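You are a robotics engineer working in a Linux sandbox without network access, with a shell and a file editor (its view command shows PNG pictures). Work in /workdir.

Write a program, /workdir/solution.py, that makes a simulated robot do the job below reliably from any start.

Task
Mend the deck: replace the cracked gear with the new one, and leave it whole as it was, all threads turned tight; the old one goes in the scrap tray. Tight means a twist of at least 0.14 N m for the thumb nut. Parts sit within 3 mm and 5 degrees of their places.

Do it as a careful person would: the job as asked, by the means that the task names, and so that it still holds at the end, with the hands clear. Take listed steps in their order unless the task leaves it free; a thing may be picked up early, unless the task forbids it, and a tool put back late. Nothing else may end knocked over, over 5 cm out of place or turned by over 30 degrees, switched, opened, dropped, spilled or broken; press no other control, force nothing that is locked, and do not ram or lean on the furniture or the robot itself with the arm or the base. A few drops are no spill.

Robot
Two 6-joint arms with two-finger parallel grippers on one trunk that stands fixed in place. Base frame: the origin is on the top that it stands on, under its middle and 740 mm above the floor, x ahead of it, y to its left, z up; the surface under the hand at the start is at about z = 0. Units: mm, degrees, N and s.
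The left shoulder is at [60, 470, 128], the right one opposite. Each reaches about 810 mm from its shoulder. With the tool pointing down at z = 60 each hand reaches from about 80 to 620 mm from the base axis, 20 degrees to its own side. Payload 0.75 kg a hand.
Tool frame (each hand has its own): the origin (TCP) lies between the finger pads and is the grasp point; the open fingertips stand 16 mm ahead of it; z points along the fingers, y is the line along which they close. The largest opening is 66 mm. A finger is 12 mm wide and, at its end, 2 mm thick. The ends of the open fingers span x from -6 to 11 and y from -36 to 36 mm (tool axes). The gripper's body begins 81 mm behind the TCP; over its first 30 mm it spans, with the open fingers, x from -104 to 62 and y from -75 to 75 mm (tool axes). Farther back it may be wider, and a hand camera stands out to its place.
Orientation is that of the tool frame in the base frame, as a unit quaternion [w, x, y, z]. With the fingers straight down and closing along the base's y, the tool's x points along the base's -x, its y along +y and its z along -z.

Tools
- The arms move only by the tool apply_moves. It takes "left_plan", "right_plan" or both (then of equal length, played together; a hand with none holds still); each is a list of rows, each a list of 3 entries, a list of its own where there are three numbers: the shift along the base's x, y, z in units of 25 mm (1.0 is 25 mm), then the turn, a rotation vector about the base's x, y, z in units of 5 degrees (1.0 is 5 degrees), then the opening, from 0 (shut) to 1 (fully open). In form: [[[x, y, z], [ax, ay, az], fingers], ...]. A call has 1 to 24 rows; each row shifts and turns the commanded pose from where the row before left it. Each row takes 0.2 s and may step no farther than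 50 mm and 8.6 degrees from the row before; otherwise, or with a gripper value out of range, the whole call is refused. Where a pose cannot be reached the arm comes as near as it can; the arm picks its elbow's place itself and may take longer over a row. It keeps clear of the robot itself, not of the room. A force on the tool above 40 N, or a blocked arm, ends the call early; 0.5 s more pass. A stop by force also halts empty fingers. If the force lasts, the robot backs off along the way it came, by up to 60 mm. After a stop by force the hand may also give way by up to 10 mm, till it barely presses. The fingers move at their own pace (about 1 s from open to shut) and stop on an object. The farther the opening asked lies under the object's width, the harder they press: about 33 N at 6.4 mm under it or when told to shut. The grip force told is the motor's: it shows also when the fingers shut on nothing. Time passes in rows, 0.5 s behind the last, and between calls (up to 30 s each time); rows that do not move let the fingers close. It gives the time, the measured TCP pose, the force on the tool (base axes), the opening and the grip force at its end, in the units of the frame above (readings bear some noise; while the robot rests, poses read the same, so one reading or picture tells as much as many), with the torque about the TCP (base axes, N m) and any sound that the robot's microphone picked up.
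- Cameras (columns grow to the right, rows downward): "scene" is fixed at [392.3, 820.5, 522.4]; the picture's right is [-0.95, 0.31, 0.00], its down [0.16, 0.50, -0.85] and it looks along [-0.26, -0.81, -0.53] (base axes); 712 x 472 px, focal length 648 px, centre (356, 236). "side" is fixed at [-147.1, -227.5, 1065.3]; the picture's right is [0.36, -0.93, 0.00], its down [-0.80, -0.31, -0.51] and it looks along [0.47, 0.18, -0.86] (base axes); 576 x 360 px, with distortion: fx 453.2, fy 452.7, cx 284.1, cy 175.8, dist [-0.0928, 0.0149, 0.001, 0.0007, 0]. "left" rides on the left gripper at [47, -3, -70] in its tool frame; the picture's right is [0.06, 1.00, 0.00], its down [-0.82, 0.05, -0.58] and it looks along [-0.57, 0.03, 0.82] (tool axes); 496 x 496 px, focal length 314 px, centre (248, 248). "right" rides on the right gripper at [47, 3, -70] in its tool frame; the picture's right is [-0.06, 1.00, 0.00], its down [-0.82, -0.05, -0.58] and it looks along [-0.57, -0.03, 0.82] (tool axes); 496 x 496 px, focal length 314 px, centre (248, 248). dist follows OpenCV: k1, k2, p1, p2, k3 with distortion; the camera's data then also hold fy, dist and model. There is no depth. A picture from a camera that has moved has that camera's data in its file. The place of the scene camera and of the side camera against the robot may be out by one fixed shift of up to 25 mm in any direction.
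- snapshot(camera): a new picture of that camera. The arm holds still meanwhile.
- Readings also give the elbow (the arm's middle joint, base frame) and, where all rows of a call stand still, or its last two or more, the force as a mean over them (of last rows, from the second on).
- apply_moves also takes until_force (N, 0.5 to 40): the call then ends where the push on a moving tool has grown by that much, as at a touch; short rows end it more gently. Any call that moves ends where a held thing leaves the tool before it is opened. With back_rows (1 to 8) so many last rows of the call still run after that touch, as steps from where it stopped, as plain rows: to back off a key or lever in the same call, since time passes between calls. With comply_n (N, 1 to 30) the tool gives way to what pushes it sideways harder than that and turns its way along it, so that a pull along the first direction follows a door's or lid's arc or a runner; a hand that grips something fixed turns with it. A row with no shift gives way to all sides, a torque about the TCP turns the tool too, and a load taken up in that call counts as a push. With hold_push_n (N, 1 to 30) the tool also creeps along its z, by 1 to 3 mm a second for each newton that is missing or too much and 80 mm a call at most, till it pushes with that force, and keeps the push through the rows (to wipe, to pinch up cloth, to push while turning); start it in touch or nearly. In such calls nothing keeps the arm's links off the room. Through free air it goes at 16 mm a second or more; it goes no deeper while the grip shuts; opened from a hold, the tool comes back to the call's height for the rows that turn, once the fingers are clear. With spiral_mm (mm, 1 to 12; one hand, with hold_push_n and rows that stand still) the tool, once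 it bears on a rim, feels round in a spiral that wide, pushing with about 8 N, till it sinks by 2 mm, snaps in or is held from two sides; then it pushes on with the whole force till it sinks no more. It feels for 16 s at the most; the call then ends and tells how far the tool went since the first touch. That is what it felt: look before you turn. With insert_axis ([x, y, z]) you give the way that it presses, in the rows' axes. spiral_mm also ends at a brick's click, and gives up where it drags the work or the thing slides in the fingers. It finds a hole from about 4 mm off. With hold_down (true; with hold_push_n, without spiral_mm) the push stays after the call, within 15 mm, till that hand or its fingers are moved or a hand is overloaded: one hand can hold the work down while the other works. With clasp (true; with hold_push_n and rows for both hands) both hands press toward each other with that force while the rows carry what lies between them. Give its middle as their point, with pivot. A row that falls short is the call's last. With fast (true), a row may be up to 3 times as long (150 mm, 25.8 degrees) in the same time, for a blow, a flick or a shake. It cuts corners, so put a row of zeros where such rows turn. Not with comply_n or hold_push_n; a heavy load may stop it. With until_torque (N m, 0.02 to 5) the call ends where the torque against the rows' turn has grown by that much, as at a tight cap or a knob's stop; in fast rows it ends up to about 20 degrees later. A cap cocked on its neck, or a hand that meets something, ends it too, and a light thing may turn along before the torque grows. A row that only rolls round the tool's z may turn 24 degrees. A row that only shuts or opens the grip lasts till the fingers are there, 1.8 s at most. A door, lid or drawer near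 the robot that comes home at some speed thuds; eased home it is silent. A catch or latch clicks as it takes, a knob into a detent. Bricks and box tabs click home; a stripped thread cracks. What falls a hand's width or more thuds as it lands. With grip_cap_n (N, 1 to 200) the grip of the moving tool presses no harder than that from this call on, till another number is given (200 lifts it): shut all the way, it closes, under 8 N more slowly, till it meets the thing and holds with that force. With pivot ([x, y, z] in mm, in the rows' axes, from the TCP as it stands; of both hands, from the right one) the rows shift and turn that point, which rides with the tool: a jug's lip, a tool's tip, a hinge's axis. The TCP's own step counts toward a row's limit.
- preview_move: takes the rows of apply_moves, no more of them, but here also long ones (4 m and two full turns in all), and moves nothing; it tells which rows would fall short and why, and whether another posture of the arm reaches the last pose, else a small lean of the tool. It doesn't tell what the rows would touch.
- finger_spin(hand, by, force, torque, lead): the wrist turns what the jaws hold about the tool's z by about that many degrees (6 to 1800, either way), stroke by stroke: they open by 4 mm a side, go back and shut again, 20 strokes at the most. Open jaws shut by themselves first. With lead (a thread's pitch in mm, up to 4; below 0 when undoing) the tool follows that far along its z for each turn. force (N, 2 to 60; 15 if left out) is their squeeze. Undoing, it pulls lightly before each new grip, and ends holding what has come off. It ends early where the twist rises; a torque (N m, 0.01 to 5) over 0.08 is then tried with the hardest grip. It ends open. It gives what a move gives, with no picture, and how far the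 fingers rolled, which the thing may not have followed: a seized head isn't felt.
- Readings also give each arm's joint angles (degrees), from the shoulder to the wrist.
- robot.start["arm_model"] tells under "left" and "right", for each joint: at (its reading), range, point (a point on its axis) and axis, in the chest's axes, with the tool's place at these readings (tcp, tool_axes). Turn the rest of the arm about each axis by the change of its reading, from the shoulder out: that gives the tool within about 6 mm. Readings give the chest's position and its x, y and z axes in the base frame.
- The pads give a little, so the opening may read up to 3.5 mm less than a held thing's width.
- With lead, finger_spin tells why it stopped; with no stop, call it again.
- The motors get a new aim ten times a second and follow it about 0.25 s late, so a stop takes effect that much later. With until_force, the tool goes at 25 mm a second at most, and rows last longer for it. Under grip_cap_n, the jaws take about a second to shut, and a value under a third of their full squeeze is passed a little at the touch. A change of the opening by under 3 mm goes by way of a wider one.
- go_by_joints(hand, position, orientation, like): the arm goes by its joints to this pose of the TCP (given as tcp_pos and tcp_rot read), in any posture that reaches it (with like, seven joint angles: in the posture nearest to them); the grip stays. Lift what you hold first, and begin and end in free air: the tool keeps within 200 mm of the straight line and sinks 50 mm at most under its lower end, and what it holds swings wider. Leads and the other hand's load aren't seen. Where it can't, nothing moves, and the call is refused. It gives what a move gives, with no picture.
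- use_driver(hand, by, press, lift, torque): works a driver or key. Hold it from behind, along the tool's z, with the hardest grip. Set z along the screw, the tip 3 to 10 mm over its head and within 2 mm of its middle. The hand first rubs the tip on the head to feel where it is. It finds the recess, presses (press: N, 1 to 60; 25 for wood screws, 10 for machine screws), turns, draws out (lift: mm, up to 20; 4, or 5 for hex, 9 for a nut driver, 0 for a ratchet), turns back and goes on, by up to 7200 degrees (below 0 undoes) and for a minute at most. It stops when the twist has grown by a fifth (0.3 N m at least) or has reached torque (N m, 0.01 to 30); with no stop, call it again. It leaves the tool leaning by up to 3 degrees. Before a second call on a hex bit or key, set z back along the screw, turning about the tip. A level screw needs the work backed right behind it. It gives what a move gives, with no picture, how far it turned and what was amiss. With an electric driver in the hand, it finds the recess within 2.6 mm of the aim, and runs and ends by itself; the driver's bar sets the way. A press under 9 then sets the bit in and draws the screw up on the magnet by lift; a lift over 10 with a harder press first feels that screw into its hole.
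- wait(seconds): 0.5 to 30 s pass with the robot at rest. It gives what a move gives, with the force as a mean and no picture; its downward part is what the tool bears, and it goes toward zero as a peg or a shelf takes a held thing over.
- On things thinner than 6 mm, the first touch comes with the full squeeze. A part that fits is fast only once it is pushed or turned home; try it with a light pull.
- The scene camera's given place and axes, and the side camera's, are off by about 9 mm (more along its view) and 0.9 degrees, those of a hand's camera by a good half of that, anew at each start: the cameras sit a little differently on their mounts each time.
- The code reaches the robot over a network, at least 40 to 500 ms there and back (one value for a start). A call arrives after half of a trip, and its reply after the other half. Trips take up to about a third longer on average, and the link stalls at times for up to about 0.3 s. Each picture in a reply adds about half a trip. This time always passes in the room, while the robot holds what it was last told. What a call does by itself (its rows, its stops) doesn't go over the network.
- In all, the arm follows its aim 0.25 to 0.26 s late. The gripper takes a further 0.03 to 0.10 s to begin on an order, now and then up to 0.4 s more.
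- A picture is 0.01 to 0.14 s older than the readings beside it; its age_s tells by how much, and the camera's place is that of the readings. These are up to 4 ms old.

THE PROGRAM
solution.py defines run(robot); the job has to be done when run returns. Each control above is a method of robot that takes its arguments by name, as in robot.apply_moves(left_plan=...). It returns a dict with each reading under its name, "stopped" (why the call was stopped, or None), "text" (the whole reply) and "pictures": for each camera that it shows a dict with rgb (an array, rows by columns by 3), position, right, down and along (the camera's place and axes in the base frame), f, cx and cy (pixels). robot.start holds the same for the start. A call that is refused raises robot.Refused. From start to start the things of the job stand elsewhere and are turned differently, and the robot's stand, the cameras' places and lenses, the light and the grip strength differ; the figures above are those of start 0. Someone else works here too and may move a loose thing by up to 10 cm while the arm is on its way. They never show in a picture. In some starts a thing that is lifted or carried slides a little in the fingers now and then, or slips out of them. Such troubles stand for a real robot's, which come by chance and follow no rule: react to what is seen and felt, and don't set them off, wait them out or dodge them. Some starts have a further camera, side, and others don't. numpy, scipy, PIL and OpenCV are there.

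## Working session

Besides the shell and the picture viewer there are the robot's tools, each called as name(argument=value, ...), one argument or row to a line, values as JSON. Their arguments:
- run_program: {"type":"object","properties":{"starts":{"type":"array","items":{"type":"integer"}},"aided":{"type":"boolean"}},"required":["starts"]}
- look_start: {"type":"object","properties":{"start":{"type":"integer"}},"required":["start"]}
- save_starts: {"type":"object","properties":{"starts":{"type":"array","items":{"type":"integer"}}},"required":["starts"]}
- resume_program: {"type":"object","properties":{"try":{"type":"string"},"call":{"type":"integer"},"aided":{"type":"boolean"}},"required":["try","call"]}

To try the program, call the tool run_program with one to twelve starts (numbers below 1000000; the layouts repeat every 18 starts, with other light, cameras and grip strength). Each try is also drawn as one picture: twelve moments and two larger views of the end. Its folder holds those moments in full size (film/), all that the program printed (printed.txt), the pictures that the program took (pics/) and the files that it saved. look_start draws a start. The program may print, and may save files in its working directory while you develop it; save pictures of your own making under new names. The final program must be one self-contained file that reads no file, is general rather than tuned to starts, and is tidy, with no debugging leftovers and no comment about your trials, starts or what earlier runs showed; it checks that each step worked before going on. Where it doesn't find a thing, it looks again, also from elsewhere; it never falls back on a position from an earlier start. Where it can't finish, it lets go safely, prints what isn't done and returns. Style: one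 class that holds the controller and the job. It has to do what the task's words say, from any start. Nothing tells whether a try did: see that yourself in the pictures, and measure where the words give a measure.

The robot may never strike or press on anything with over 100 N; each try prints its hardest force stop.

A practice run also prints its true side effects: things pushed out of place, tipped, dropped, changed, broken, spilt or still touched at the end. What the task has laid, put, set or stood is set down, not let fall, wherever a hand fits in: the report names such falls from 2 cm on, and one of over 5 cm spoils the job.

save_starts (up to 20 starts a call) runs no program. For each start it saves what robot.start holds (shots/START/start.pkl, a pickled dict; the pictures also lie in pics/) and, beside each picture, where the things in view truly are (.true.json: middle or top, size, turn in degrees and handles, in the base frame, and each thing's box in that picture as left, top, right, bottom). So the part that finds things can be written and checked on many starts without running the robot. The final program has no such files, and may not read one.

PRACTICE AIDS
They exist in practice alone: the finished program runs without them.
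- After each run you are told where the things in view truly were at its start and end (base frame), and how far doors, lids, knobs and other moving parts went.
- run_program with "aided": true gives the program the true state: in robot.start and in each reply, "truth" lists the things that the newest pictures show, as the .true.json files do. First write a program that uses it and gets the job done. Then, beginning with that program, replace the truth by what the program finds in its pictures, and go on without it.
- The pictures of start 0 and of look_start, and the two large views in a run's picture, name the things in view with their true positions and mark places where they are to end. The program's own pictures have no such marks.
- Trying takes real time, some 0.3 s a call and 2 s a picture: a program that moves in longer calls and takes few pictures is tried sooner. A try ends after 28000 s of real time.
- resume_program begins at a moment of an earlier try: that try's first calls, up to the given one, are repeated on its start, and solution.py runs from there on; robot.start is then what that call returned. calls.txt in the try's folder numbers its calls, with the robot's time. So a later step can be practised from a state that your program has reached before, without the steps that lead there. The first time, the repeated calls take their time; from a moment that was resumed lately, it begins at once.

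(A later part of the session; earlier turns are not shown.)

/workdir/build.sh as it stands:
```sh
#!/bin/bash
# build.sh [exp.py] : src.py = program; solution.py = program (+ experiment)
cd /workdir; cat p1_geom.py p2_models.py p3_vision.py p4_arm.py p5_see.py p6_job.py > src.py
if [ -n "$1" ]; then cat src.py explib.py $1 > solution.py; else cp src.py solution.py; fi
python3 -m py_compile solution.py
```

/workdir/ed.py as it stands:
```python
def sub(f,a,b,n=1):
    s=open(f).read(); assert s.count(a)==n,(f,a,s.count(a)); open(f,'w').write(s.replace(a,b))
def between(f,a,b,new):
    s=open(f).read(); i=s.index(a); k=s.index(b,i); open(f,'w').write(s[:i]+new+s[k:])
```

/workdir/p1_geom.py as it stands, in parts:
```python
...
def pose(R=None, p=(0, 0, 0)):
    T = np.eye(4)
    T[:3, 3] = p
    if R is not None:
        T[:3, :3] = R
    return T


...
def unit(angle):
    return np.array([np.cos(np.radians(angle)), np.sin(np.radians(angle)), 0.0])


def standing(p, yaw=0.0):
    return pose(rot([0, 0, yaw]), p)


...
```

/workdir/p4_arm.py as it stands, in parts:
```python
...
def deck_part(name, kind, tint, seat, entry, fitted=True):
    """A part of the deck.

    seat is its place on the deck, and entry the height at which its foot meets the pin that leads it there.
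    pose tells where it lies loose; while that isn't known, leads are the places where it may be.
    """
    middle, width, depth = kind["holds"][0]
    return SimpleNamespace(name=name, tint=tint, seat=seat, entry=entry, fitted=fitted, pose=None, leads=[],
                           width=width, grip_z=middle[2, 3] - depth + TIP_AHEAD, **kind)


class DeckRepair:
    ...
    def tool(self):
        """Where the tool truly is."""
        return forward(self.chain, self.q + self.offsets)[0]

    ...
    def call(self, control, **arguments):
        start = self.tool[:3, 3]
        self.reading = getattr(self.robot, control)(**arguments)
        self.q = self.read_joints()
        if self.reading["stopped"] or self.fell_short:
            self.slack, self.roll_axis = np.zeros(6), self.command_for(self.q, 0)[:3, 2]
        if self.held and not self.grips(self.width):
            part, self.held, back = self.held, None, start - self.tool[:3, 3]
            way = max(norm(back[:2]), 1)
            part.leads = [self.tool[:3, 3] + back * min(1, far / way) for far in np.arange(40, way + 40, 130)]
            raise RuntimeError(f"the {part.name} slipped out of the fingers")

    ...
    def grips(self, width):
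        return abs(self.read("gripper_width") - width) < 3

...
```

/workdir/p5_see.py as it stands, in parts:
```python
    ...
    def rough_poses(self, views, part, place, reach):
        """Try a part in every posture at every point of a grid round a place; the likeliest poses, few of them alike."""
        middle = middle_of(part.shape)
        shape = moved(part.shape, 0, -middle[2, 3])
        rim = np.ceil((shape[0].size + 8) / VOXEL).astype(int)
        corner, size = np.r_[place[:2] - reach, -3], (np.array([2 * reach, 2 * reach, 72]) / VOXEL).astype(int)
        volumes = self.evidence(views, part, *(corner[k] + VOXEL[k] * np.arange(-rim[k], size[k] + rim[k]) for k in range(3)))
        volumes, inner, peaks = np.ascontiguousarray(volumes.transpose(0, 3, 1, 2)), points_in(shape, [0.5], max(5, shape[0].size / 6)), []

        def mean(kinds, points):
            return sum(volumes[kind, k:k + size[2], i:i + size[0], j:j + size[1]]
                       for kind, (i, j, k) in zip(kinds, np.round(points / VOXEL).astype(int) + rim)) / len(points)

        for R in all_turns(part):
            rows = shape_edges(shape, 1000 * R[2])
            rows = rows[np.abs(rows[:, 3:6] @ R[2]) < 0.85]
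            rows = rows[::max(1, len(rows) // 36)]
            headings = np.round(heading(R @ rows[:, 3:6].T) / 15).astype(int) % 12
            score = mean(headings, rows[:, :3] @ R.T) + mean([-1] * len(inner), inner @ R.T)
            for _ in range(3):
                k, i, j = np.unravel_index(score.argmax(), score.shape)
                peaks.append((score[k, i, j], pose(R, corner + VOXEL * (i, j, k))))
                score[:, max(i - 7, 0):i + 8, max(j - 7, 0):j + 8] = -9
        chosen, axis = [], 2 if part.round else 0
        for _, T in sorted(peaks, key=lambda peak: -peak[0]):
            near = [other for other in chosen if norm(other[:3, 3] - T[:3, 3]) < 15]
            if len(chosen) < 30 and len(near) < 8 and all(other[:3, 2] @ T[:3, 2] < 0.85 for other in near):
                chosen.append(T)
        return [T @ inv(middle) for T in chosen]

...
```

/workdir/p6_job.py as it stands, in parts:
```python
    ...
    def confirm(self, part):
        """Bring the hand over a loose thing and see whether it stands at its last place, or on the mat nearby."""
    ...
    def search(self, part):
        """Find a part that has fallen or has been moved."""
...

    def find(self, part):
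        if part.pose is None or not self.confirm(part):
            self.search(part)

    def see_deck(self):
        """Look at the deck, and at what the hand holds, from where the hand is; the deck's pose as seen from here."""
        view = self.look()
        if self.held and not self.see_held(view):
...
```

View /workdir/runs/038_start108/film.png

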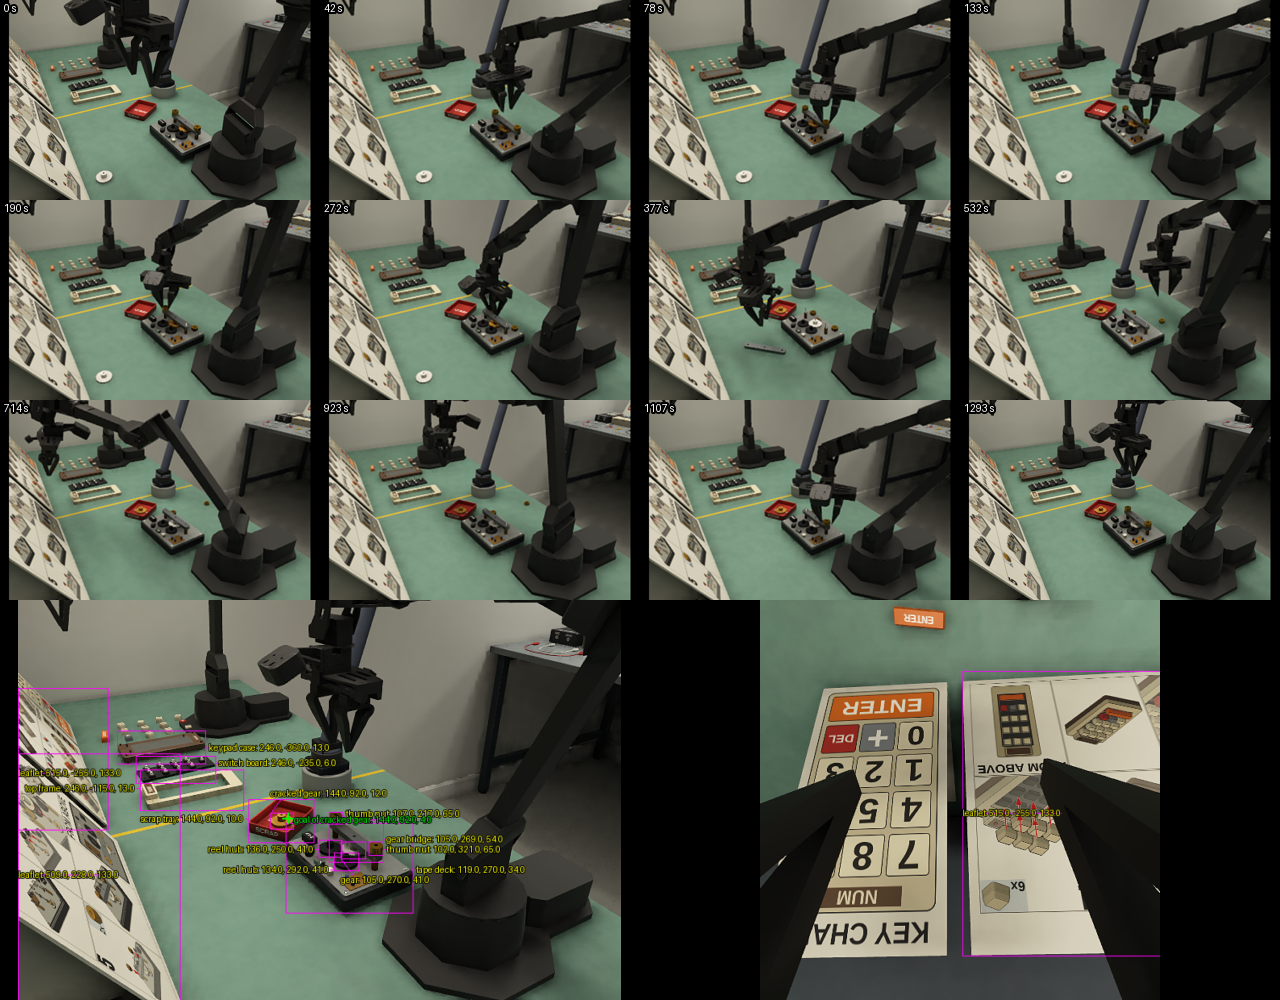

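```bash
cd /workdir && python3 - <<'EOF'
from ed import sub
sub('p5_see.py', "chosen, axis = [], 2 if part.round else 0", "chosen = []")
EOF
./build.sh; head -3 runs/038_start108/calls.txt | cut -c1-200; awk '{print}' runs/038_start108/calls.txt | cut -c1-70 | sed -n 195,262p | paste - - | column -t | cut -c1-170; cat pic.py; ls runs/038_start108/pics | wc -l
```

```text
1 1.6 s apply_moves
2 1.7 s snapshot
3 3.8 s apply_moves
# pic.py RUN scale cols call... : montage of the snapshots taken at these calls (trace numbering), optional crop via env CROP=x0,y0,x1,y1
import sys,os,glob,cv2,numpy as np
run=sys.argv[1]; sc=float(sys.argv[2]); cols=int(sys.argv[3])
snaps=[int(l.split()[0]) for l in open(f'runs/{run}/calls.txt') if 'snapshot' in l]
files=sorted((f for f in glob.glob(f'runs/{run}/pics/*_left.png') if not f.endswith('/000_left.png')),key=lambda f:int(os.path.basename(f).split('_')[0]))
ims=[]
for c in map(int,sys.argv[4:]):
    im=cv2.imread(files[snaps.index(c)-(len(snaps)-len(files))])
    if os.environ.get('CROP'): x0,y0,x1,y1=map(int,os.environ['CROP'].split(',')); im=im[y0:y1,x0:x1]
    im=cv2.resize(im,None,fx=sc,fy=sc,interpolation=cv2.INTER_CUBIC); cv2.putText(im,str(c),(4,14),0,.5,(0,255,255),1); ims.append(im)
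while len(ims)%cols: ims.append(0*ims[0])
cv2.imwrite('/tmp/m.png',np.vstack([np.hstack(ims[k:k+cols]) for k in range(0,len(ims),cols)])); print(len(snaps),len(files))
338bash: column: command not found
```

```bash
cd /workdir && awk '$2>365 && $2<1010 && $4!="apply_moves" {printf "%s:%d%s ", $1,$2,($4=="snapshot"?"":"p")}' runs/038_start108/calls.txt; echo; ls runs/038_start108/pics | head -5
```

```text
211:374 213:376 216:379 220:384 222:388 224:391 226:395 228:398 230:401 232:430 234:433 236:437 238:440 241:456 243:457 248:465 250:466 261:484 262:484p 263:489p 265:494 266:495p 267:495p 268:495p 269:495p 270:496p 271:497p 272:497p 273:499p 276:506 278:508 285:520 294:532 297:535 299:536 309:550 311:553 313:556 315:559 317:563 319:566 321:584 323:588 325:591 327:595 329:611 331:615 333:618 335:622 338:643 340:645 342:647 344:650 346:652 348:654 350:656 353:664 355:667 357:670 359:674 361:688 363:692 365:695 367:699 369:714 371:717 373:721 375:724 377:740 379:743 381:747 383:750 385:769 387:772 389:775 391:779 393:797 395:800 397:803 399:807 401:821 403:824 405:828 407:831 409:847 411:850 413:854 415:857 417:871 419:874 421:878 423:881 425:899 427:902 429:906 431:909 432:923p 433:923p 434:923p 435:923p 438:933 440:934 446:941p 447:941p 448:941p 449:941p 451:946 458:958 460:962 462:965 464:968 465:984p 466:984p 467:985p 470:991 472:993 478:1000p 479:1000p 480:1000p 481:1000p 482:1000p 483:1001p 484:1001p 486:1005 
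000_left.json
000_left.png
000_right.json
000_right.png
000_scene.json
```

```bash
cd /workdir && python3 pic.py 038_start108 0.62 4 211 213 216 220 222 224 226 228 230 232 241 243 276 278 294 297
```

```text
165 165
```

View /tmp/m.png

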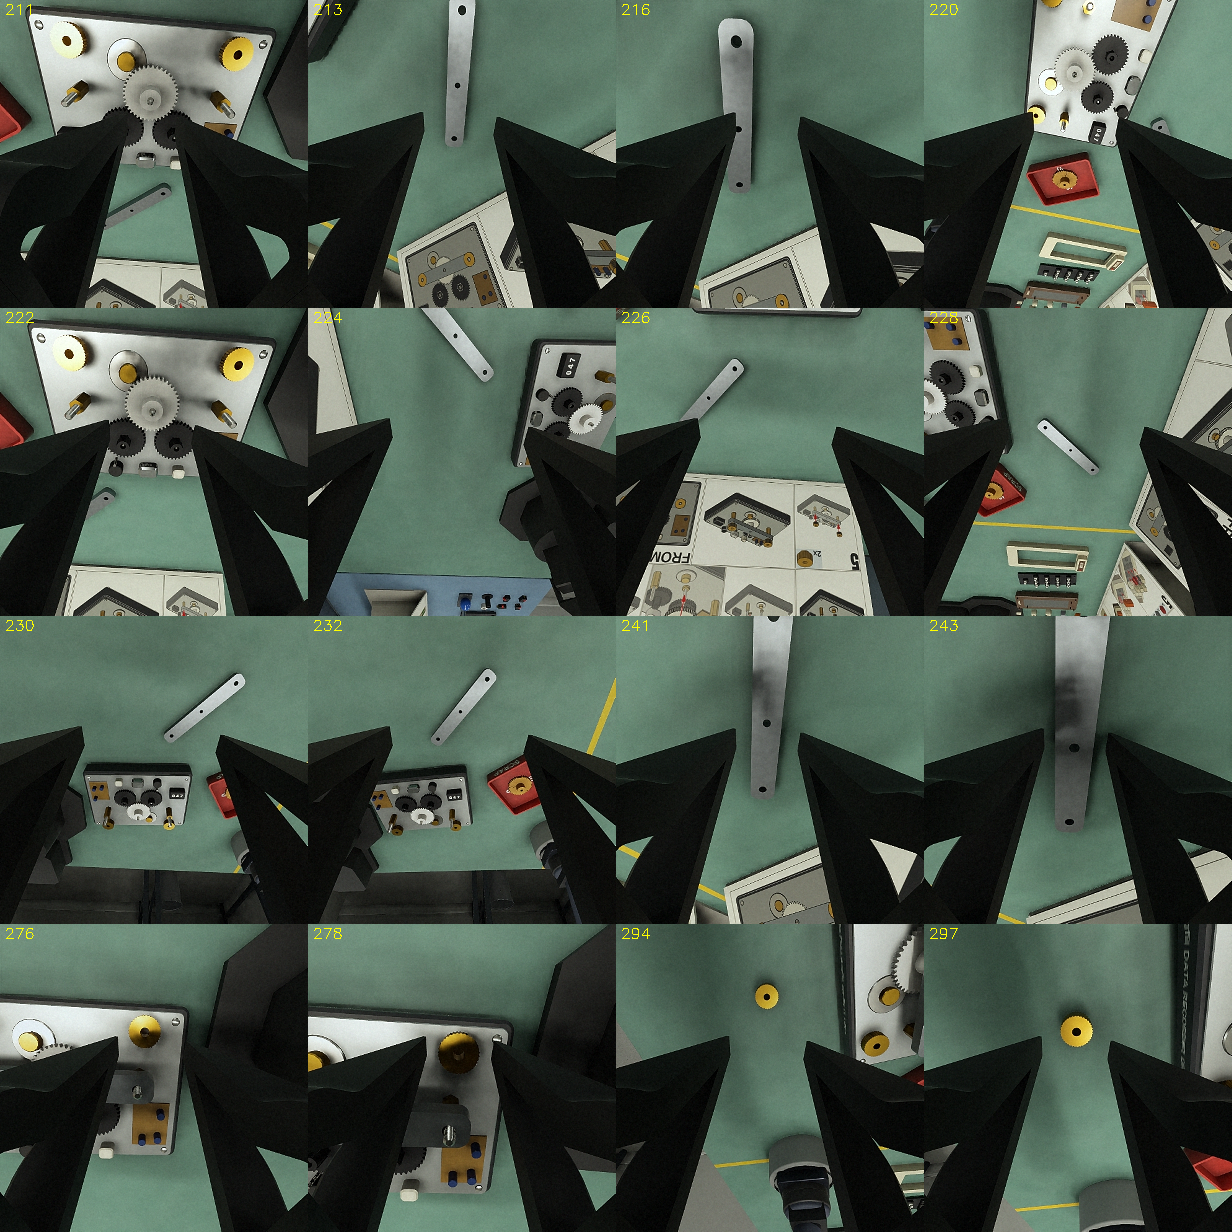

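```bash
cd /workdir && ./build.sh && cp p?_*.py solution.py old/v8/ && md5sum solution.py
```

```text
1448e1969a6abc7dd0ca2169202678b7  solution.py
```

run_program(
  starts=[114,115,116,117,118,119],
  aided=false,
)

```text
start 114: the program ran to its end; ended at 810 s after 437 calls; force stops 0; side effects: none; picture: runs/039_start114/film.png
truly, at the start (base frame, mm): tape deck middle [406.0, 32.0, 34.0], turned -113.0 degrees; reel hub middle [429.0, 45.0, 41.0], turned -113.0 degrees; reel hub middle [413.0, 6.0, 41.0], turned -113.0 degrees; gear middle [364.0, 222.0, 8.0], turned 120.0 degrees; gear bridge middle [393.0, 37.0, 55.0], turned -113.0 degrees; thumb nut middle [413.0, 85.0, 65.0], turned -113.0 degrees; thumb nut middle [373.0, -11.0, 65.0], turned -113.0 degrees; cracked gear middle [393.0, 37.0, 41.0], turned -113.0 degrees; scrap tray top [198.0, 27.0, 4.0], turned -74.0 degrees; top frame middle [346.0, -265.0, 13.0], turned -92.0 degrees; scrap tray middle [198.0, 27.0, 10.0], turned -74.0 degrees; switch board middle [346.0, -385.0, 6.0], turned -87.0 degrees; leaflet middle [631.0, 85.0, 133.0], turned -91.0 degrees; leaflet middle [615.0, -405.0, 133.0], turned -90.0 degrees; keypad case middle [346.0, -510.0, 13.0], turned -90.0 degrees
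truly, at the end (base frame, mm): tape deck middle [382.0, 60.0, 34.0], turned -115.0 degrees; reel hub middle [406.0, 72.0, 41.0], turned -115.0 degrees; reel hub middle [388.0, 34.0, 41.0], turned -115.0 degrees; gear middle [370.0, 66.0, 41.0], turned 136.0 degrees; gear bridge middle [370.0, 67.0, 54.0], turned 65.0 degrees; thumb nut middle [391.0, 113.0, 65.0], turned 39.0 degrees; thumb nut middle [348.0, 19.0, 65.0], turned -24.0 degrees; cracked gear middle [197.0, 29.0, 12.0], turned -163.0 degrees; scrap tray top [199.0, 27.0, 4.0], turned -74.0 degrees; scrap tray middle [199.0, 27.0, 10.0], turned -74.0 degrees; leaflet middle [631.0, 85.0, 133.0], turned -91.0 degrees; keypad case middle [346.0, -510.0, 13.0], turned -90.0 degrees; switch board middle [346.0, -385.0, 6.0], turned -87.0 degrees; top frame middle [346.0, -265.0, 13.0], turned -92.0 degrees; leaflet middle [615.0, -405.0, 133.0], turned -90.0 degrees
Trouble: the new gear was lost from sight.
The deck is mended.

start 115: the program ran to its end; ended at 830 s after 382 calls; force stops 0; side effects: none; picture: runs/039_start115/film.png
truly, at the start (base frame, mm): tape deck middle [234.0, 82.0, 34.0], turned -63.0 degrees; reel hub middle [239.0, 108.0, 41.0], turned -63.0 degrees; reel hub middle [258.0, 70.0, 41.0], turned -63.0 degrees; gear middle [400.0, 104.0, 8.0], turned 10.0 degrees; gear bridge middle [222.0, 76.0, 55.0], turned -63.0 degrees; thumb nut middle [198.0, 122.0, 65.0], turned -63.0 degrees; thumb nut middle [246.0, 29.0, 65.0], turned -63.0 degrees; cracked gear middle [222.0, 76.0, 41.0], turned -63.0 degrees; scrap tray top [277.0, 253.0, 4.0], turned 79.0 degrees; top frame middle [296.0, -215.0, 13.0], turned -92.0 degrees; leaflet middle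 [565.0, 140.0, 133.0], turned -90.0 degrees; scrap tray middle [277.0, 253.0, 10.0], turned 79.0 degrees; switch board middle [296.0, -335.0, 6.0], turned -87.0 degrees
truly, at the end (base frame, mm): tape deck middle [229.0, 88.0, 34.0], turned -65.0 degrees; reel hub middle [235.0, 113.0, 41.0], turned -65.0 degrees; reel hub middle [253.0, 75.0, 41.0], turned -65.0 degrees; gear middle [216.0, 82.0, 41.0], turned 125.0 degrees; gear bridge middle [216.0, 81.0, 54.0], turned -65.0 degrees; thumb nut middle [194.0, 129.0, 65.0], turned 87.0 degrees; thumb nut middle [238.0, 35.0, 65.0], turned 89.0 degrees; cracked gear middle [274.0, 254.0, 12.0], turned -135.0 degrees; scrap tray top [277.0, 253.0, 4.0], turned 79.0 degrees; scrap tray middle [277.0, 253.0, 10.0], turned 79.0 degrees; keypad case middle [296.0, -460.0, 13.0], turned -90.0 degrees; switch board middle [296.0, -335.0, 6.0], turned -87.0 degrees; top frame middle [296.0, -215.0, 13.0], turned -92.0 degrees; leaflet middle [565.0, 140.0, 133.0], turned -90.0 degrees; leaflet middle [565.0, -355.0, 133.0], turned -90.0 degrees
The deck is mended.

start 116: the program ran to its end; ended at 654 s after 367 calls; force stops 0; side effects: none; picture: runs/039_start116/film.png
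truly, at the start (base frame, mm): tape deck middle [291.0, 120.0, 34.0], turned -139.0 degrees; reel hub middle [318.0, 122.0, 41.0], turned -139.0 degrees; reel hub middle [286.0, 94.0, 41.0], turned -139.0 degrees; gear middle [444.0, 166.0, 8.0], turned 31.0 degrees; gear bridge middle [282.0, 131.0, 55.0], turned -139.0 degrees; thumb nut middle [321.0, 165.0, 65.0], turned -139.0 degrees; thumb nut middle [243.0, 96.0, 65.0], turned -139.0 degrees; cracked gear middle [282.0, 131.0, 41.0], turned -139.0 degrees; scrap tray top [335.0, -122.0, 4.0], turned -107.0 degrees; scrap tray middle [335.0, -122.0, 10.0], turned -107.0 degrees; top frame middle [346.0, -265.0, 13.0], turned -92.0 degrees; leaflet middle [603.0, 68.0, 133.0], turned -88.0 degrees; switch board middle [346.0, -385.0, 6.0], turned -87.0 degrees
truly, at the end (base frame, mm): tape deck middle [289.0, 125.0, 34.0], turned -138.0 degrees; reel hub middle [315.0, 127.0, 41.0], turned -138.0 degrees; reel hub middle [284.0, 99.0, 41.0], turned -138.0 degrees; gear middle [280.0, 135.0, 41.0], turned 75.0 degrees; gear bridge middle [280.0, 136.0, 54.0], turned 42.0 degrees; thumb nut middle [319.0, 170.0, 65.0], turned 5.0 degrees; thumb nut middle [241.0, 101.0, 65.0], turned 12.0 degrees; cracked gear middle [335.0, -122.0, 12.0], turned -155.0 degrees; scrap tray top [336.0, -124.0, 4.0], turned -107.0 degrees; keypad case middle [346.0, -510.0, 13.0], turned -90.0 degrees; switch board middle [346.0, -385.0, 6.0], turned -87.0 degrees; scrap tray middle [336.0, -124.0, 10.0], turned -107.0 degrees; top frame middle [346.0, -265.0, 13.0], turned -92.0 degrees; leaflet middle [603.0, 68.0, 133.0], turned -88.0 degrees; leaflet middle [615.0, -405.0, 133.0], turned -90.0 degrees
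The deck is mended.

start 117: the program ran to its end; ended at 690 s after 390 calls; force stops 0; side effects: none; picture: runs/039_start117/film.png
truly, at the start (base frame, mm): tape deck middle [199.0, 29.0, 34.0], turned -36.0 degrees; reel hub middle [191.0, 55.0, 41.0], turned -36.0 degrees; reel hub middle [226.0, 30.0, 41.0], turned -36.0 degrees; gear middle [371.0, 122.0, 8.0], turned -157.0 degrees; gear bridge middle [191.0, 18.0, 55.0], turned -36.0 degrees; thumb nut middle [149.0, 48.0, 65.0], turned -36.0 degrees; thumb nut middle [233.0, -12.0, 65.0], turned -36.0 degrees; cracked gear middle [191.0, 18.0, 41.0], turned -36.0 degrees; scrap tray top [414.0, -50.0, 4.0], turned -150.0 degrees; scrap tray middle [414.0, -50.0, 10.0], turned -150.0 degrees; leaflet middle [623.0, 98.0, 133.0], turned -90.0 degrees; top frame middle [346.0, -265.0, 13.0], turned -92.0 degrees; switch board middle [346.0, -385.0, 6.0], turned -87.0 degrees
truly, at the end (base frame, mm): tape deck middle [199.0, 40.0, 34.0], turned -35.0 degrees; reel hub middle [191.0, 65.0, 41.0], turned -35.0 degrees; reel hub middle [225.0, 40.0, 41.0], turned -36.0 degrees; gear middle [191.0, 28.0, 41.0], turned -45.0 degrees; gear bridge middle [190.0, 29.0, 54.0], turned -35.0 degrees; thumb nut middle [148.0, 59.0, 65.0], turned 118.0 degrees; thumb nut middle [233.0, -2.0, 65.0], turned 115.0 degrees; cracked gear middle [414.0, -46.0, 12.0], turned -147.0 degrees; scrap tray top [414.0, -50.0, 4.0], turned -150.0 degrees; scrap tray middle [414.0, -50.0, 10.0], turned -150.0 degrees; keypad case middle [346.0, -510.0, 13.0], turned -90.0 degrees; switch board middle [346.0, -385.0, 6.0], turned -87.0 degrees; top frame middle [346.0, -265.0, 13.0], turned -92.0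 degrees; leaflet middle [615.0, -405.0, 133.0], turned -90.0 degrees; leaflet middle [623.0, 98.0, 133.0], turned -90.0 degrees
The deck is mended.

start 118: the program ran to its end; ended at 664 s after 369 calls; force stops 0; side effects: none; picture: runs/039_start118/film.png
truly, at the start (base frame, mm): tape deck middle [220.0, 249.0, 34.0], turned -63.0 degrees; reel hub middle [225.0, 275.0, 41.0], turned -63.0 degrees; reel hub middle [244.0, 237.0, 41.0], turned -63.0 degrees; gear middle [356.0, 221.0, 8.0], turned -13.0 degrees; gear bridge middle [208.0, 243.0, 55.0], turned -63.0 degrees; thumb nut middle [184.0, 289.0, 65.0], turned -63.0 degrees; thumb nut middle [231.0, 196.0, 65.0], turned -63.0 degrees; cracked gear middle [208.0, 243.0, 41.0], turned -63.0 degrees; scrap tray top [350.0, 24.0, 4.0], turned 128.0 degrees; keypad case middle [296.0, -410.0, 13.0], turned -90.0 degrees; leaflet middle [565.0, -305.0, 133.0], turned -90.0 degrees; switch board middle [296.0, -285.0, 6.0], turned -87.0 degrees; leaflet middle [552.0, 200.0, 133.0], turned -96.0 degrees; top frame middle [296.0, -165.0, 13.0], turned -92.0 degrees
truly, at the end (base frame, mm): tape deck middle [214.0, 253.0, 34.0], turned -64.0 degrees; reel hub middle [220.0, 279.0, 41.0], turned -64.0 degrees; reel hub middle [238.0, 240.0, 41.0], turned -64.0 degrees; gear middle [202.0, 246.0, 41.0], turned 75.0 degrees; gear bridge middle [202.0, 246.0, 54.0], turned -65.0 degrees; thumb nut middle [179.0, 293.0, 65.0], turned 90.0 degrees; thumb nut middle [224.0, 200.0, 65.0], turned 84.0 degrees; cracked gear middle [350.0, 23.0, 12.0], turned -147.0 degrees; scrap tray top [350.0, 24.0, 4.0], turned 128.0 degrees; keypad case middle [296.0, -410.0, 13.0], turned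 -90.0 degrees; leaflet middle [565.0, -305.0, 133.0], turned -90.0 degrees; switch board middle [296.0, -285.0, 6.0], turned -87.0 degrees; scrap tray middle [350.0, 24.0, 10.0], turned 128.0 degrees; leaflet middle [552.0, 200.0, 133.0], turned -96.0 degrees; top frame middle [296.0, -165.0, 13.0], turned -92.0 degrees
Trouble: the new gear was lost from sight.
The deck is mended.

start 119: the program ran to its end; ended at 760 s after 413 calls; force stops 0; side effects: none; picture: runs/039_start119/film.png
truly, at the start (base frame, mm): tape deck middle [265.0, 154.0, 34.0], turned -49.0 degrees; reel hub middle [263.0, 180.0, 41.0], turned -49.0 degrees; reel hub middle [291.0, 148.0, 41.0], turned -49.0 degrees; gear middle [225.0, -2.0, 8.0], turned 52.0 degrees; gear bridge middle [255.0, 144.0, 55.0], turned -49.0 degrees; thumb nut middle [221.0, 184.0, 65.0], turned -49.0 degrees; thumb nut middle [289.0, 105.0, 65.0], turned -49.0 degrees; cracked gear middle [255.0, 144.0, 41.0], turned -49.0 degrees; scrap tray top [353.0, -130.0, 4.0], turned -135.0 degrees; leaflet middle [565.0, -455.0, 133.0], turned -90.0 degrees; switch board middle [296.0, -435.0, 6.0], turned -87.0 degrees; keypad case middle [296.0, -560.0, 13.0], turned -90.0 degrees; top frame middle [296.0, -315.0, 13.0], turned -92.0 degrees; scrap tray middle [353.0, -130.0, 10.0], turned -135.0 degrees; leaflet middle [548.0, -13.0, 133.0], turned -90.0 degrees
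truly, at the end (base frame, mm): tape deck middle [261.0, 157.0, 34.0], turned -50.0 degrees; reel hub middle [260.0, 184.0, 41.0], turned -50.0 degrees; reel hub middle [287.0, 151.0, 41.0], turned -50.0 degrees; gear middle [250.0, 148.0, 41.0], turned 163.0 degrees; gear bridge middle [251.0, 148.0, 54.0], turned -51.0 degrees; thumb nut middle [217.0, 188.0, 65.0], turned 79.0 degrees; thumb nut middle [284.0, 108.0, 65.0], turned 96.0 degrees; cracked gear middle [352.0, -127.0, 12.0], turned -154.0 degrees; scrap tray top [353.0, -130.0, 4.0], turned -135.0 degrees; leaflet middle [565.0, -455.0, 133.0], turned -90.0 degrees; switch board middle [296.0, -435.0, 6.0], turned -87.0 degrees; keypad case middle [296.0, -560.0, 13.0], turned -90.0 degrees; top frame middle [296.0, -315.0, 13.0], turned -92.0 degrees; leaflet middle [548.0, -13.0, 133.0], turned -90.0 degrees; scrap tray middle [353.0, -130.0, 10.0], turned -135.0 degrees
The deck is mended.
```

```bash
cd /workdir; sed -n 60,152p p5_see.py; for s in 114 118; do awk '$2>280 && $2<470 && $4=="snapshot" {printf "%s:%d ", $1,$2}' runs/039_start$s/calls.txt; echo; done
```

```text
        matness, darkness = (seen * (2.0 * mask - 1) for mask in (mat, dark))
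        grid, guesses = square_grid(135, 3.0), []
        for yaw in range(0, 360, 8):
            x, y = grid @ unit(yaw)[:2], grid @ unit(yaw + 90)[:2]
            out = np.maximum(np.abs(x) - 85, np.abs(y - 14) - 62)
            reels, bare = np.hypot(np.abs(x) - 21, y - 30) < 15, (out < -8) & (y < -22)
            score = (share(matness, (out > 8) & (out < 24)) - share(matness, out < -3)
                     + (share(darkness, reels) - share(darkness, bare)) / 2)
            i, j = np.unravel_index(score.argmax(), score.shape)
            guesses.append((score[i, j], standing([xs[i], ys[j], 0], yaw)))
        best = max((fit_shape([view], guess, self.deck_shape(), (16, 12, 8, 6, 4, 3, 2, 2), (4, 4, 8, 15, 15, 15))
                    for _, guess in sorted(guesses, key=lambda guess: -guess[0])[:5]), key=lambda found: found.quality)
        return best if best.quality > 0.6 and best.count > 100 else None

    def fit_deck(self, view, slack=1.0):
        """Fit the deck near its last place; slack widens how far its tilt and height may differ."""
        best = None
        for reaches, turn, slide in (((4, 3, 2, 2), 0.5, 2), ((12, 8, 5, 3, 2, 2), 2, 6), ((30, 20, 12, 8, 5, 3, 2, 2), 4, 12)):
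            found = fit_shape([view], self.deck, self.deck_shape(), reaches, (0.1 * slack, 0.1 * slack, turn, slide, slide, 0.25 * slack))
            if best is None or found.quality > best.quality:
                best = found
            if best.quality > 0.8:
                break
        return best

    def calibrate(self, sightings, mount):
        """Find the joints' offsets and the camera's tilt that best explain these fits of the deck."""
        first = sightings[0][1].pose
        middle = shift(z=45)
        spread = np.r_[0.01, 1.5, 1.5, 2.5, 2.5, 2.5, 0.3, 0.3, 0.3, 0.2, 0.2, 0.3]
        about_tips = inv(mount) @ shift(z=10)

        def unpack(v):
            deck = standing([*(first[:2, 3] + v[12:14]), 0], heading(first[:3, 0]) + v[14])
            return v[:6], mount @ about_tips @ nudge(v[6:12]) @ inv(about_tips), deck

        def misses(v):
            offsets, camera, deck = unpack(v)
            rows = [gap(deck @ middle, forward(self.chain, view.q + offsets)[0] @ camera @ inv(view.camera) @ found.pose @ middle)
                    / np.hypot(np.roll(found.error, 3) * 2, np.repeat([0.3, 0.15], 3)) for view, found in sightings]
            return np.r_[np.ravel(rows), v[:12] / spread]

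        solved = minimise(misses, np.zeros(15))
        self.offsets, self.mount, self.deck = unpack(solved)
        return np.sqrt(np.mean(misses(solved) ** 2))

    def spots(self, view, part, near=None, reach=380):
        """Where a picture shows something of a part's tint and size on the mat: scores and rough poses, the best first."""
        body = part.shape[0]
        cell = float(np.clip(body.size / 10, 1.5 if reach < 200 else 2.0, 2.5 if part is self.bridge else 4.0))
        xs, ys = ((view.camera if near is None else near)[k, 3] + np.arange(-reach, reach, cell) for k in (0, 1))
        image, seen = from_above(changed(view, hidden=view.hidden | shape_shadow(view, self.deck, DECK[:2], 1)), xs, ys, body.z1)
        seen &= np.hypot(xs[:, None] - view.camera[0, 3], ys - view.camera[1, 3]) < 1.4 * view.camera[2, 3]
        like, mat = seen & self.has_tint(image, part.tint), seen & self.is_mat(image)
        grid, spots = square_grid(body.size + 12, cell), []
        for yaw in (0,) if part.round else range(0, 180, 6):
            out = outside(body, yaw, grid)
            within, around = out < -1, (out > 3) & (out < 11)
            seen_within, seen_around = (np.maximum(share(seen, zone), 0.6) for zone in (within, around))
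            score = share(like, within) / seen_within * share(mat, around) / seen_around * (1 - share(like, around) / seen_around)
            for _ in range(4 if part.round else 1):
                i, j = np.unravel_index(score.argmax(), score.shape)
                spots.append((score[i, j], standing([xs[i], ys[j], 0], yaw)))
                score[np.hypot(xs[:, None] - xs[i], ys - ys[j]) < 20] = 0
        return sorted((spot for spot in spots if spot[0] > 0.3 and not self.is_other(part, spot[1])), key=lambda spot: -spot[0])

    def seek_part(self, view, part, near=None, reach=380):
        """Search a picture for a thing that stands upright on the mat; the best fit, or None."""
        best = None
        for score, guess in self.spots(view, part, near, reach)[:3]:
            found = fit_shape([view], guess, part.shape, (8, 5, 3, 2), (0.2, 0.2, 5, 4, 4, 2))
            found.match = score * found.quality
            if score > 0.4 and found.quality > 0.7 and (not best or found.match > best.match):
                best = found
        return best

    def things_but(self, part):
        """The poses and shapes of the known things other than this part."""
        return [(self.deck, self.deck_shape())] + [(other.pose, TRAY_WALLS if other is self.tray else other.shape) for other in self.parts
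                                                   if other is not part and other.pose is not None]

    def evidence(self, views, part, xs, ys, zs):
        """For each point of a grid: how clearly the pictures show edges of twelve headings, and the inside of this part."""
        sums, count = 0, 0
        for view in views:
            view = changed(view, image=cv2.GaussianBlur(view.image, (0, 0), view.f / view.camera[2, 3]))
            image, seen = (np.stack(layers, 2) for layers in zip(*(from_above(view, xs, ys, z) for z in zs)))
            sums = sums + seen * np.concatenate([edge_volumes(image), [np.float32(0.3) * self.has_tint(image, part.tint)]])
            count = count + seen.astype(np.float32)
        volumes = sums / np.maximum(count, 3)
        volumes[-1] -= depth_in(self.things_but(part), np.stack(np.meshgrid(xs, ys, zs, indexing="ij"), -1)) > 0.5
        return volumes

144:301 146:303 155:315 162:327 164:329 177:349 186:362 188:364 201:383 202:384 210:396 212:399 215:403 219:408 221:410 223:414 225:418 227:422 229:425 232:443 234:444 240:453 242:455 
145:282 147:283 157:298 158:298 168:311 170:313 173:316 177:321 179:324 181:327 183:330 185:333 187:337 189:349 191:352 193:356 195:359 198:373 200:375 207:385 209:387 217:398 219:402 222:405 224:406 230:414 232:415 243:433 245:434 248:437 250:438 258:449 260:450 268:461 270:463 272:464 
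```

```bash
cd /workdir && python3 pic.py 039_start114 0.5 4 210 212 215 219 >/dev/null && cp /tmp/m.png /tmp/a.png && python3 pic.py 039_start118 0.5 4 168 170 173 177 >/dev/null && python3 -c "
import cv2,numpy as np
cv2.imwrite('/tmp/m.png',np.vstack([cv2.imread('/tmp/a.png'),cv2.imread('/tmp/m.png')]))"; sed -n 180,270p p5_see.py
```

```text
                chosen.append(T)
        return [T @ inv(middle) for T in chosen]

    def judge(self, views, part, guess):
        """Fit a part freely; its merit tells how well its edges and its tint show, and whether something bears it."""
        found = fit_shape(views, guess, part.shape, (5, 3, 2, 2), (12, 8, 3, 3, 3, 3), guess @ middle_of(part.shape))
        counts = np.zeros((2, 2))
        for view in views:
            like, within, around = (self.has_tint(view.image, part.tint), *(shape_shadow(view, found.pose, part.shape, k) for k in (0, 5)))
            counts += [[(zone & like).sum(), zone.sum()] for zone in (within & ~view.hidden, around & ~within & ~view.hidden)]
        within, around = counts[:, 0] / np.maximum(counts[:, 1], 1)
        surface, core = apply(found.pose, surface_of(part.shape)), apply(found.pose, points_in(part.shape, [0.5]))
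        things, rest = self.things_but(part), at_rest(part, found.pose)
        sunk = depth_in(things, surface)
        found.merit = (found.quality - 0.3 * (1 - within) - 0.15 * around - np.mean(depth_in(things, core) > 1)
                       - np.interp(sunk.max(), (-7, -1, 1.5, 7), (0.25, 0, 0, 0.4)))
        alone = (sunk[surface[:, 2] > 5] < -3).all()
        if norm(gap(found.pose, rest)[3:]) < (16 if alone else 5):
            found.pose = rest
        elif alone:
            found.merit -= 0.12
        return found

    def best_pose(self, views, part, place, reach):
        """Search pictures for a part in any posture; at its likeliest places a round one is tried in each way that it can rest."""
        middle, places = middle_of(part.shape), []
        finds = [self.judge(views, part, guess) for guess in self.rough_poses(views, part, place, reach)]
        for found in sorted(finds, key=lambda found: -found.merit):
            centre = (found.pose @ middle)[:3, 3]
            if part.round and len(places) < 2 and all(norm(centre - other) > 15 for other in places):
                places.append(centre)
                finds += [self.judge(views, part, pose(R, centre) @ inv(middle)) for R in round_turns(part.tilts)]
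        return max(finds, key=lambda found: found.merit)

    def is_other(self, part, T):
        """Whether a like thing is known to lie at this place."""
        return any(other is not part and other.name == part.name and other.pose is not None
                   and norm(other.pose[:2, 3] - T[:2, 3]) < 15 for other in self.parts)

    def locate(self, view, part, guess, spread=(0.1, 0.1, 3, 4, 4, 0.5), least=0.55):
        """Fit a thing near a guess, from which it may differ by a spread in level axes; its pose, or None if it fits badly.

        The last trial also doubts the guess's height, and counts only if it fits clearly better.
        """
        best, least = None, least if tilt_of(guess) < 15 else 0.4
        for reaches, rise in (((4, 3, 2, 2), 0), ((10, 6, 4, 3, 2), 0), ((20, 14, 8, 5, 3, 2), 0), ((14, 10, 6, 4, 3, 2), 3)):
            found = fit_shape([view], guess, part.shape, reaches, (*spread[:5], max(spread[5], rise)), level(guess))
            if found.count > 8 and found.quality > least + 0.05 * rise:
                best, least = found.pose, found.quality
            if least > 0.7:
                break
        return best

    def place_deck(self, T):
        """Note the deck's new place; what lies on it has gone along."""
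        for part in self.parts:
            if part.pose is not None and part.pose[2, 3] > PLATE_Z - 5:
                part.pose = level(T, 0) @ inv(self.deck) @ part.pose
        self.deck = level(T, 0)

    def track_deck(self, view):
        """The deck's pose in this picture, which also becomes its known place; None if it isn't there."""
        found = self.fit_deck(view)
        if found.quality < 0.5 or found.count < 25:
            return None
        self.place_deck(found.pose)
        return found.pose

    def see_held(self, view):
        """Measure how the held part sits in the fingers. False if it isn't seen there.

        It is sought straight down the fingers, then along the pads too, then swung; a later find must be clearly better.
        """
        view, shape, pads = changed(view, camera=self.mount, hidden=view.fingers), self.held.shape, shift(z=TIP_AHEAD - 4)
        edges, best, least = shape_edges(shape, apply(inv(self.in_hand), self.mount[:3, 3])), None, 0.45
        for slips, swings in ([0], [0]), (np.arange(-7, 7.1, 0.5), [0]), ([0], range(-45, 46, 3)):
            slides, straight = shifts(slips, [0], np.arange(-5, 10, 0.5)), shape is GEAR and len(slips) == 1
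            guesses = np.vstack([slides @ pads @ pose(rot([0, swing, 0])) @ inv(pads) @ self.in_hand for swing in swings])
            found = fit_shape([view], guesses[contrast(view, edges, guesses, 1.5).argmax()], shape, (4, 3, 2, 2),
                              (0.3, 2, 0.5, 0.06 if straight else 2, 0.3, 3), pads)
            if found.quality > least:
                # Teeth tell little of a gear's distance: it is fitted as if it had slid straight down, and half of that is believed.
                back = (self.in_hand[2, 3] - found.pose[2, 3]) / 2 if straight else 0
                best, least = along_sight(found.pose, self.mount, back), found.quality + 0.15
            if least > 0.85:
                break
        if best is not None and shape is GEAR and tilt_of(FLIP @ best) < 12 and self.width == self.held.width:
            best = along_sight(best, self.mount, max(0, TIP_AHEAD + GEAR[0].z1 - best[2, 3]))   # the tips end at its disc
        self.in_hand = self.in_hand if best is None else best
        return best is not None
```

View /tmp/m.png

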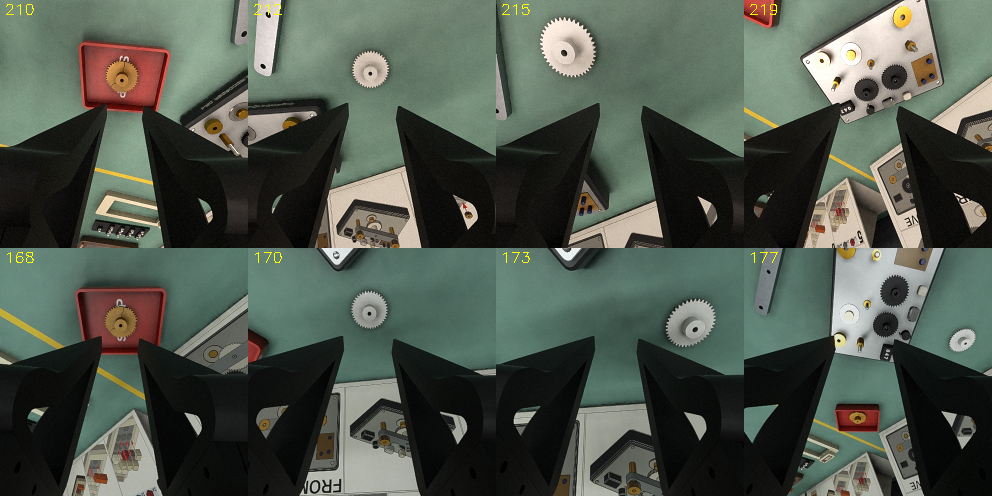

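```bash
cd /workdir && python3 - <<'EOF'
from ed import sub
sub('p4_arm.py', """    pose tells where it lies loose; while that isn't known, leads are the places where it may be.
    \"\"\"""", """    pose tells where it lies loose; while that isn't known, leads are the places where it may be.
    along is the way its x axis pointed when it was last held.
    \"\"\"""")
sub('p4_arm.py', """fitted=fitted, pose=None, leads=[],
                           width=width""", """fitted=fitted, pose=None, leads=[], along=unit(0),
                           width=width""")
sub('p4_arm.py', """        if self.held and not self.grips(self.width):
            part, self.held, back = self.held, None, start - self.tool[:3, 3]
""", """        if self.held and self.grips(self.width):
            self.held.along = (self.tool @ self.in_hand)[:3, 0]
        elif self.held:
            part, self.held, back = self.held, None, start - self.tool[:3, 3]
""")
sub('p6_job.py', """    def find(self, part):
        if part.pose is None or not self.confirm(part):
            self.search(part)
""", """    def find(self, part):
        \"\"\"Learn how a loose part lies. Its ends look alike, so it is taken to point as it did when it was last held.\"\"\"
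        if part.pose is None or not self.confirm(part):
            self.search(part)
        if part.pose[:3, 0] @ part.along < 0:
            part.pose = part.pose @ standing([0, 0, 0], 180)
""")
EOF
./build.sh exp13.py; grep -n "def unit" -A3 p1_geom.py; grep -n "def standing" -A4 p1_geom.py; grep -n "def all_turns" -B1 -A12 p3_vision.py p2_models.py p1_geom.py | head -40; cat an58.py
```

```text
74:def unit(angle):
75-    return np.array([np.cos(np.radians(angle)), np.sin(np.radians(angle)), 0.0])
76-
77-
78:def standing(p, yaw=0.0):
79-    return pose(rot([0, 0, yaw]), p)
80-
81-
82-def yaw_of(T):
p3_vision.py-227-
p3_vision.py:228:def all_turns(part):
p3_vision.py-229-    """The ways in which a part may lie, closely spaced."""
p3_vision.py-230-    if part.round:
p3_vision.py-231-        return round_turns(range(0, 181, 15))
p3_vision.py-232-    return [rot([0, 0, yaw]) @ rot([0, pitch, 0]) @ rot([roll, 0, 0])
p3_vision.py-233-            for yaw in range(0, 180, 3) for pitch in range(-48, 49, 8) for roll in (0, 90)]
p3_vision.py-234-
p3_vision.py-235-
p3_vision.py-236-def at_rest(part, T):
p3_vision.py-237-    """The nearest pose in which a part can lie on a level floor by itself."""
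p3_vision.py-238-    up, middle = T[2, :3], shift(*(T @ middle_of(part.shape))[:3, 3])
p3_vision.py-239-    way = heading(up) if part.round else np.copysign(90, up[1])
p3_vision.py-240-    own = max((rot(tilt * unit(way + 90))[:, 2] for tilt in part.tilts), key=lambda own: own @ up)
from dbg import *
from devlib import load
import sys
for run in sys.argv[2:]:
  L=load(run); o=''
  for i,(n,kw,r) in enumerate(L):
    if i<int(sys.argv[1]): continue
    if n=='snapshot' and r.get('truth'):
        d=[t for t in r['truth'] if t['name']=='tape deck']
        if d:
            D=standing(d[0]['centre'],d[0]['yaw']); s=' '.join('%s%.0f/z%.0f'%('AB'[int(apply(inv(D),t['centre'])[0]>0)],wrap(t['yaw']-d[0]['yaw']),t['centre'][2]) for t in r['truth'] if t['name']=='thumb nut' and t['centre'][2]>60)
            if s!=globals().get('last'): o+='\n%d %s deck %.0f: '%(i,s,d[0]['yaw'])
            last=s
    if n=='apply_moves' and 'until_torque' in kw:
        o+=' [%.0f lim %.2f %s Tz %.2f z%.0f w%.1f]'%(r['left_joint angles'][6]-q0,kw['until_torque'],'STOP' if r['stopped'] else '',r['left_wrist_torque'][2],r['left_tcp_pos'][2],r['left_gripper_width'])
    if 'left_joint angles' in r: q0=r['left_joint angles'][6]
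  print(run,o)
```

run_program(
  starts=[114,116],
  aided=true,
)

```text
start 114: the program ran to its end; ended at 908 s after 506 calls; force stops 0; side effects: none; picture: runs/040_start114/film.png
truly, at the start (base frame, mm): tape deck middle [406.0, 32.0, 34.0], turned -113.0 degrees; reel hub middle [429.0, 45.0, 41.0], turned -113.0 degrees; reel hub middle [413.0, 6.0, 41.0], turned -113.0 degrees; gear middle [364.0, 222.0, 8.0], turned 120.0 degrees; gear bridge middle [393.0, 37.0, 55.0], turned -113.0 degrees; thumb nut middle [413.0, 85.0, 65.0], turned -113.0 degrees; thumb nut middle [373.0, -11.0, 65.0], turned -113.0 degrees; cracked gear middle [393.0, 37.0, 41.0], turned -113.0 degrees; scrap tray top [198.0, 27.0, 4.0], turned -74.0 degrees; top frame middle [346.0, -265.0, 13.0], turned -92.0 degrees; scrap tray middle [198.0, 27.0, 10.0], turned -74.0 degrees; switch board middle [346.0, -385.0, 6.0], turned -87.0 degrees; leaflet middle [631.0, 85.0, 133.0], turned -91.0 degrees; leaflet middle [615.0, -405.0, 133.0], turned -90.0 degrees; keypad case middle [346.0, -510.0, 13.0], turned -90.0 degrees
truly, at the end (base frame, mm): tape deck middle [388.0, 62.0, 34.0], turned -112.0 degrees; reel hub middle [411.0, 75.0, 41.0], turned -112.0 degrees; reel hub middle [395.0, 36.0, 41.0], turned -112.0 degrees; gear middle [375.0, 67.0, 41.0], turned 117.0 degrees; gear bridge middle [375.0, 67.0, 54.0], turned -112.0 degrees; thumb nut middle [395.0, 115.0, 65.0], turned 34.0 degrees; thumb nut middle [356.0, 19.0, 65.0], turned 36.0 degrees; cracked gear middle [197.0, 30.0, 12.0], turned -164.0 degrees; scrap tray top [198.0, 27.0, 4.0], turned -74.0 degrees; scrap tray middle [198.0, 27.0, 10.0], turned -74.0 degrees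; leaflet middle [631.0, 85.0, 133.0], turned -91.0 degrees; keypad case middle [346.0, -510.0, 13.0], turned -90.0 degrees; switch board middle [346.0, -385.0, 6.0], turned -87.0 degrees; top frame middle [346.0, -265.0, 13.0], turned -92.0 degrees; leaflet middle [615.0, -405.0, 133.0], turned -90.0 degrees
Trouble: the arm was stopped (stopped in row 1 (left hand): the arm was blocked).
Trouble: the deck was lost from sight.
Trouble: the new gear was lost from sight.
The deck is mended.

start 116: the program ran to its end; ended at 684 s after 398 calls; force stops 0; side effects: none; picture: runs/040_start116/film.png
truly, at the start (base frame, mm): tape deck middle [291.0, 120.0, 34.0], turned -139.0 degrees; reel hub middle [318.0, 122.0, 41.0], turned -139.0 degrees; reel hub middle [286.0, 94.0, 41.0], turned -139.0 degrees; gear middle [444.0, 166.0, 8.0], turned 31.0 degrees; gear bridge middle [282.0, 131.0, 55.0], turned -139.0 degrees; thumb nut middle [321.0, 165.0, 65.0], turned -139.0 degrees; thumb nut middle [243.0, 96.0, 65.0], turned -139.0 degrees; cracked gear middle [282.0, 131.0, 41.0], turned -139.0 degrees; scrap tray top [335.0, -122.0, 4.0], turned -107.0 degrees; scrap tray middle [335.0, -122.0, 10.0], turned -107.0 degrees; top frame middle [346.0, -265.0, 13.0], turned -92.0 degrees; leaflet middle [603.0, 68.0, 133.0], turned -88.0 degrees; switch board middle [346.0, -385.0, 6.0], turned -87.0 degrees
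truly, at the end (base frame, mm): tape deck middle [290.0, 123.0, 34.0], turned -139.0 degrees; reel hub middle [316.0, 125.0, 41.0], turned -139.0 degrees; reel hub middle [284.0, 97.0, 41.0], turned -139.0 degrees; gear middle [281.0, 134.0, 41.0], turned 69.0 degrees; gear bridge middle [281.0, 134.0, 54.0], turned -139.0 degrees; thumb nut middle [320.0, 168.0, 65.0], turned 7.0 degrees; thumb nut middle [241.0, 100.0, 65.0], turned 11.0 degrees; cracked gear middle [335.0, -125.0, 12.0], turned -155.0 degrees; scrap tray top [336.0, -123.0, 4.0], turned -107.0 degrees; keypad case middle [346.0, -510.0, 13.0], turned -90.0 degrees; scrap tray middle [336.0, -123.0, 10.0], turned -107.0 degrees; switch board middle [346.0, -385.0, 6.0], turned -87.0 degrees; top frame middle [346.0, -265.0, 13.0], turned -92.0 degrees; leaflet middle [603.0, 68.0, 133.0], turned -88.0 degrees; leaflet middle [615.0, -405.0, 133.0], turned -90.0 degrees
The deck is mended.
```

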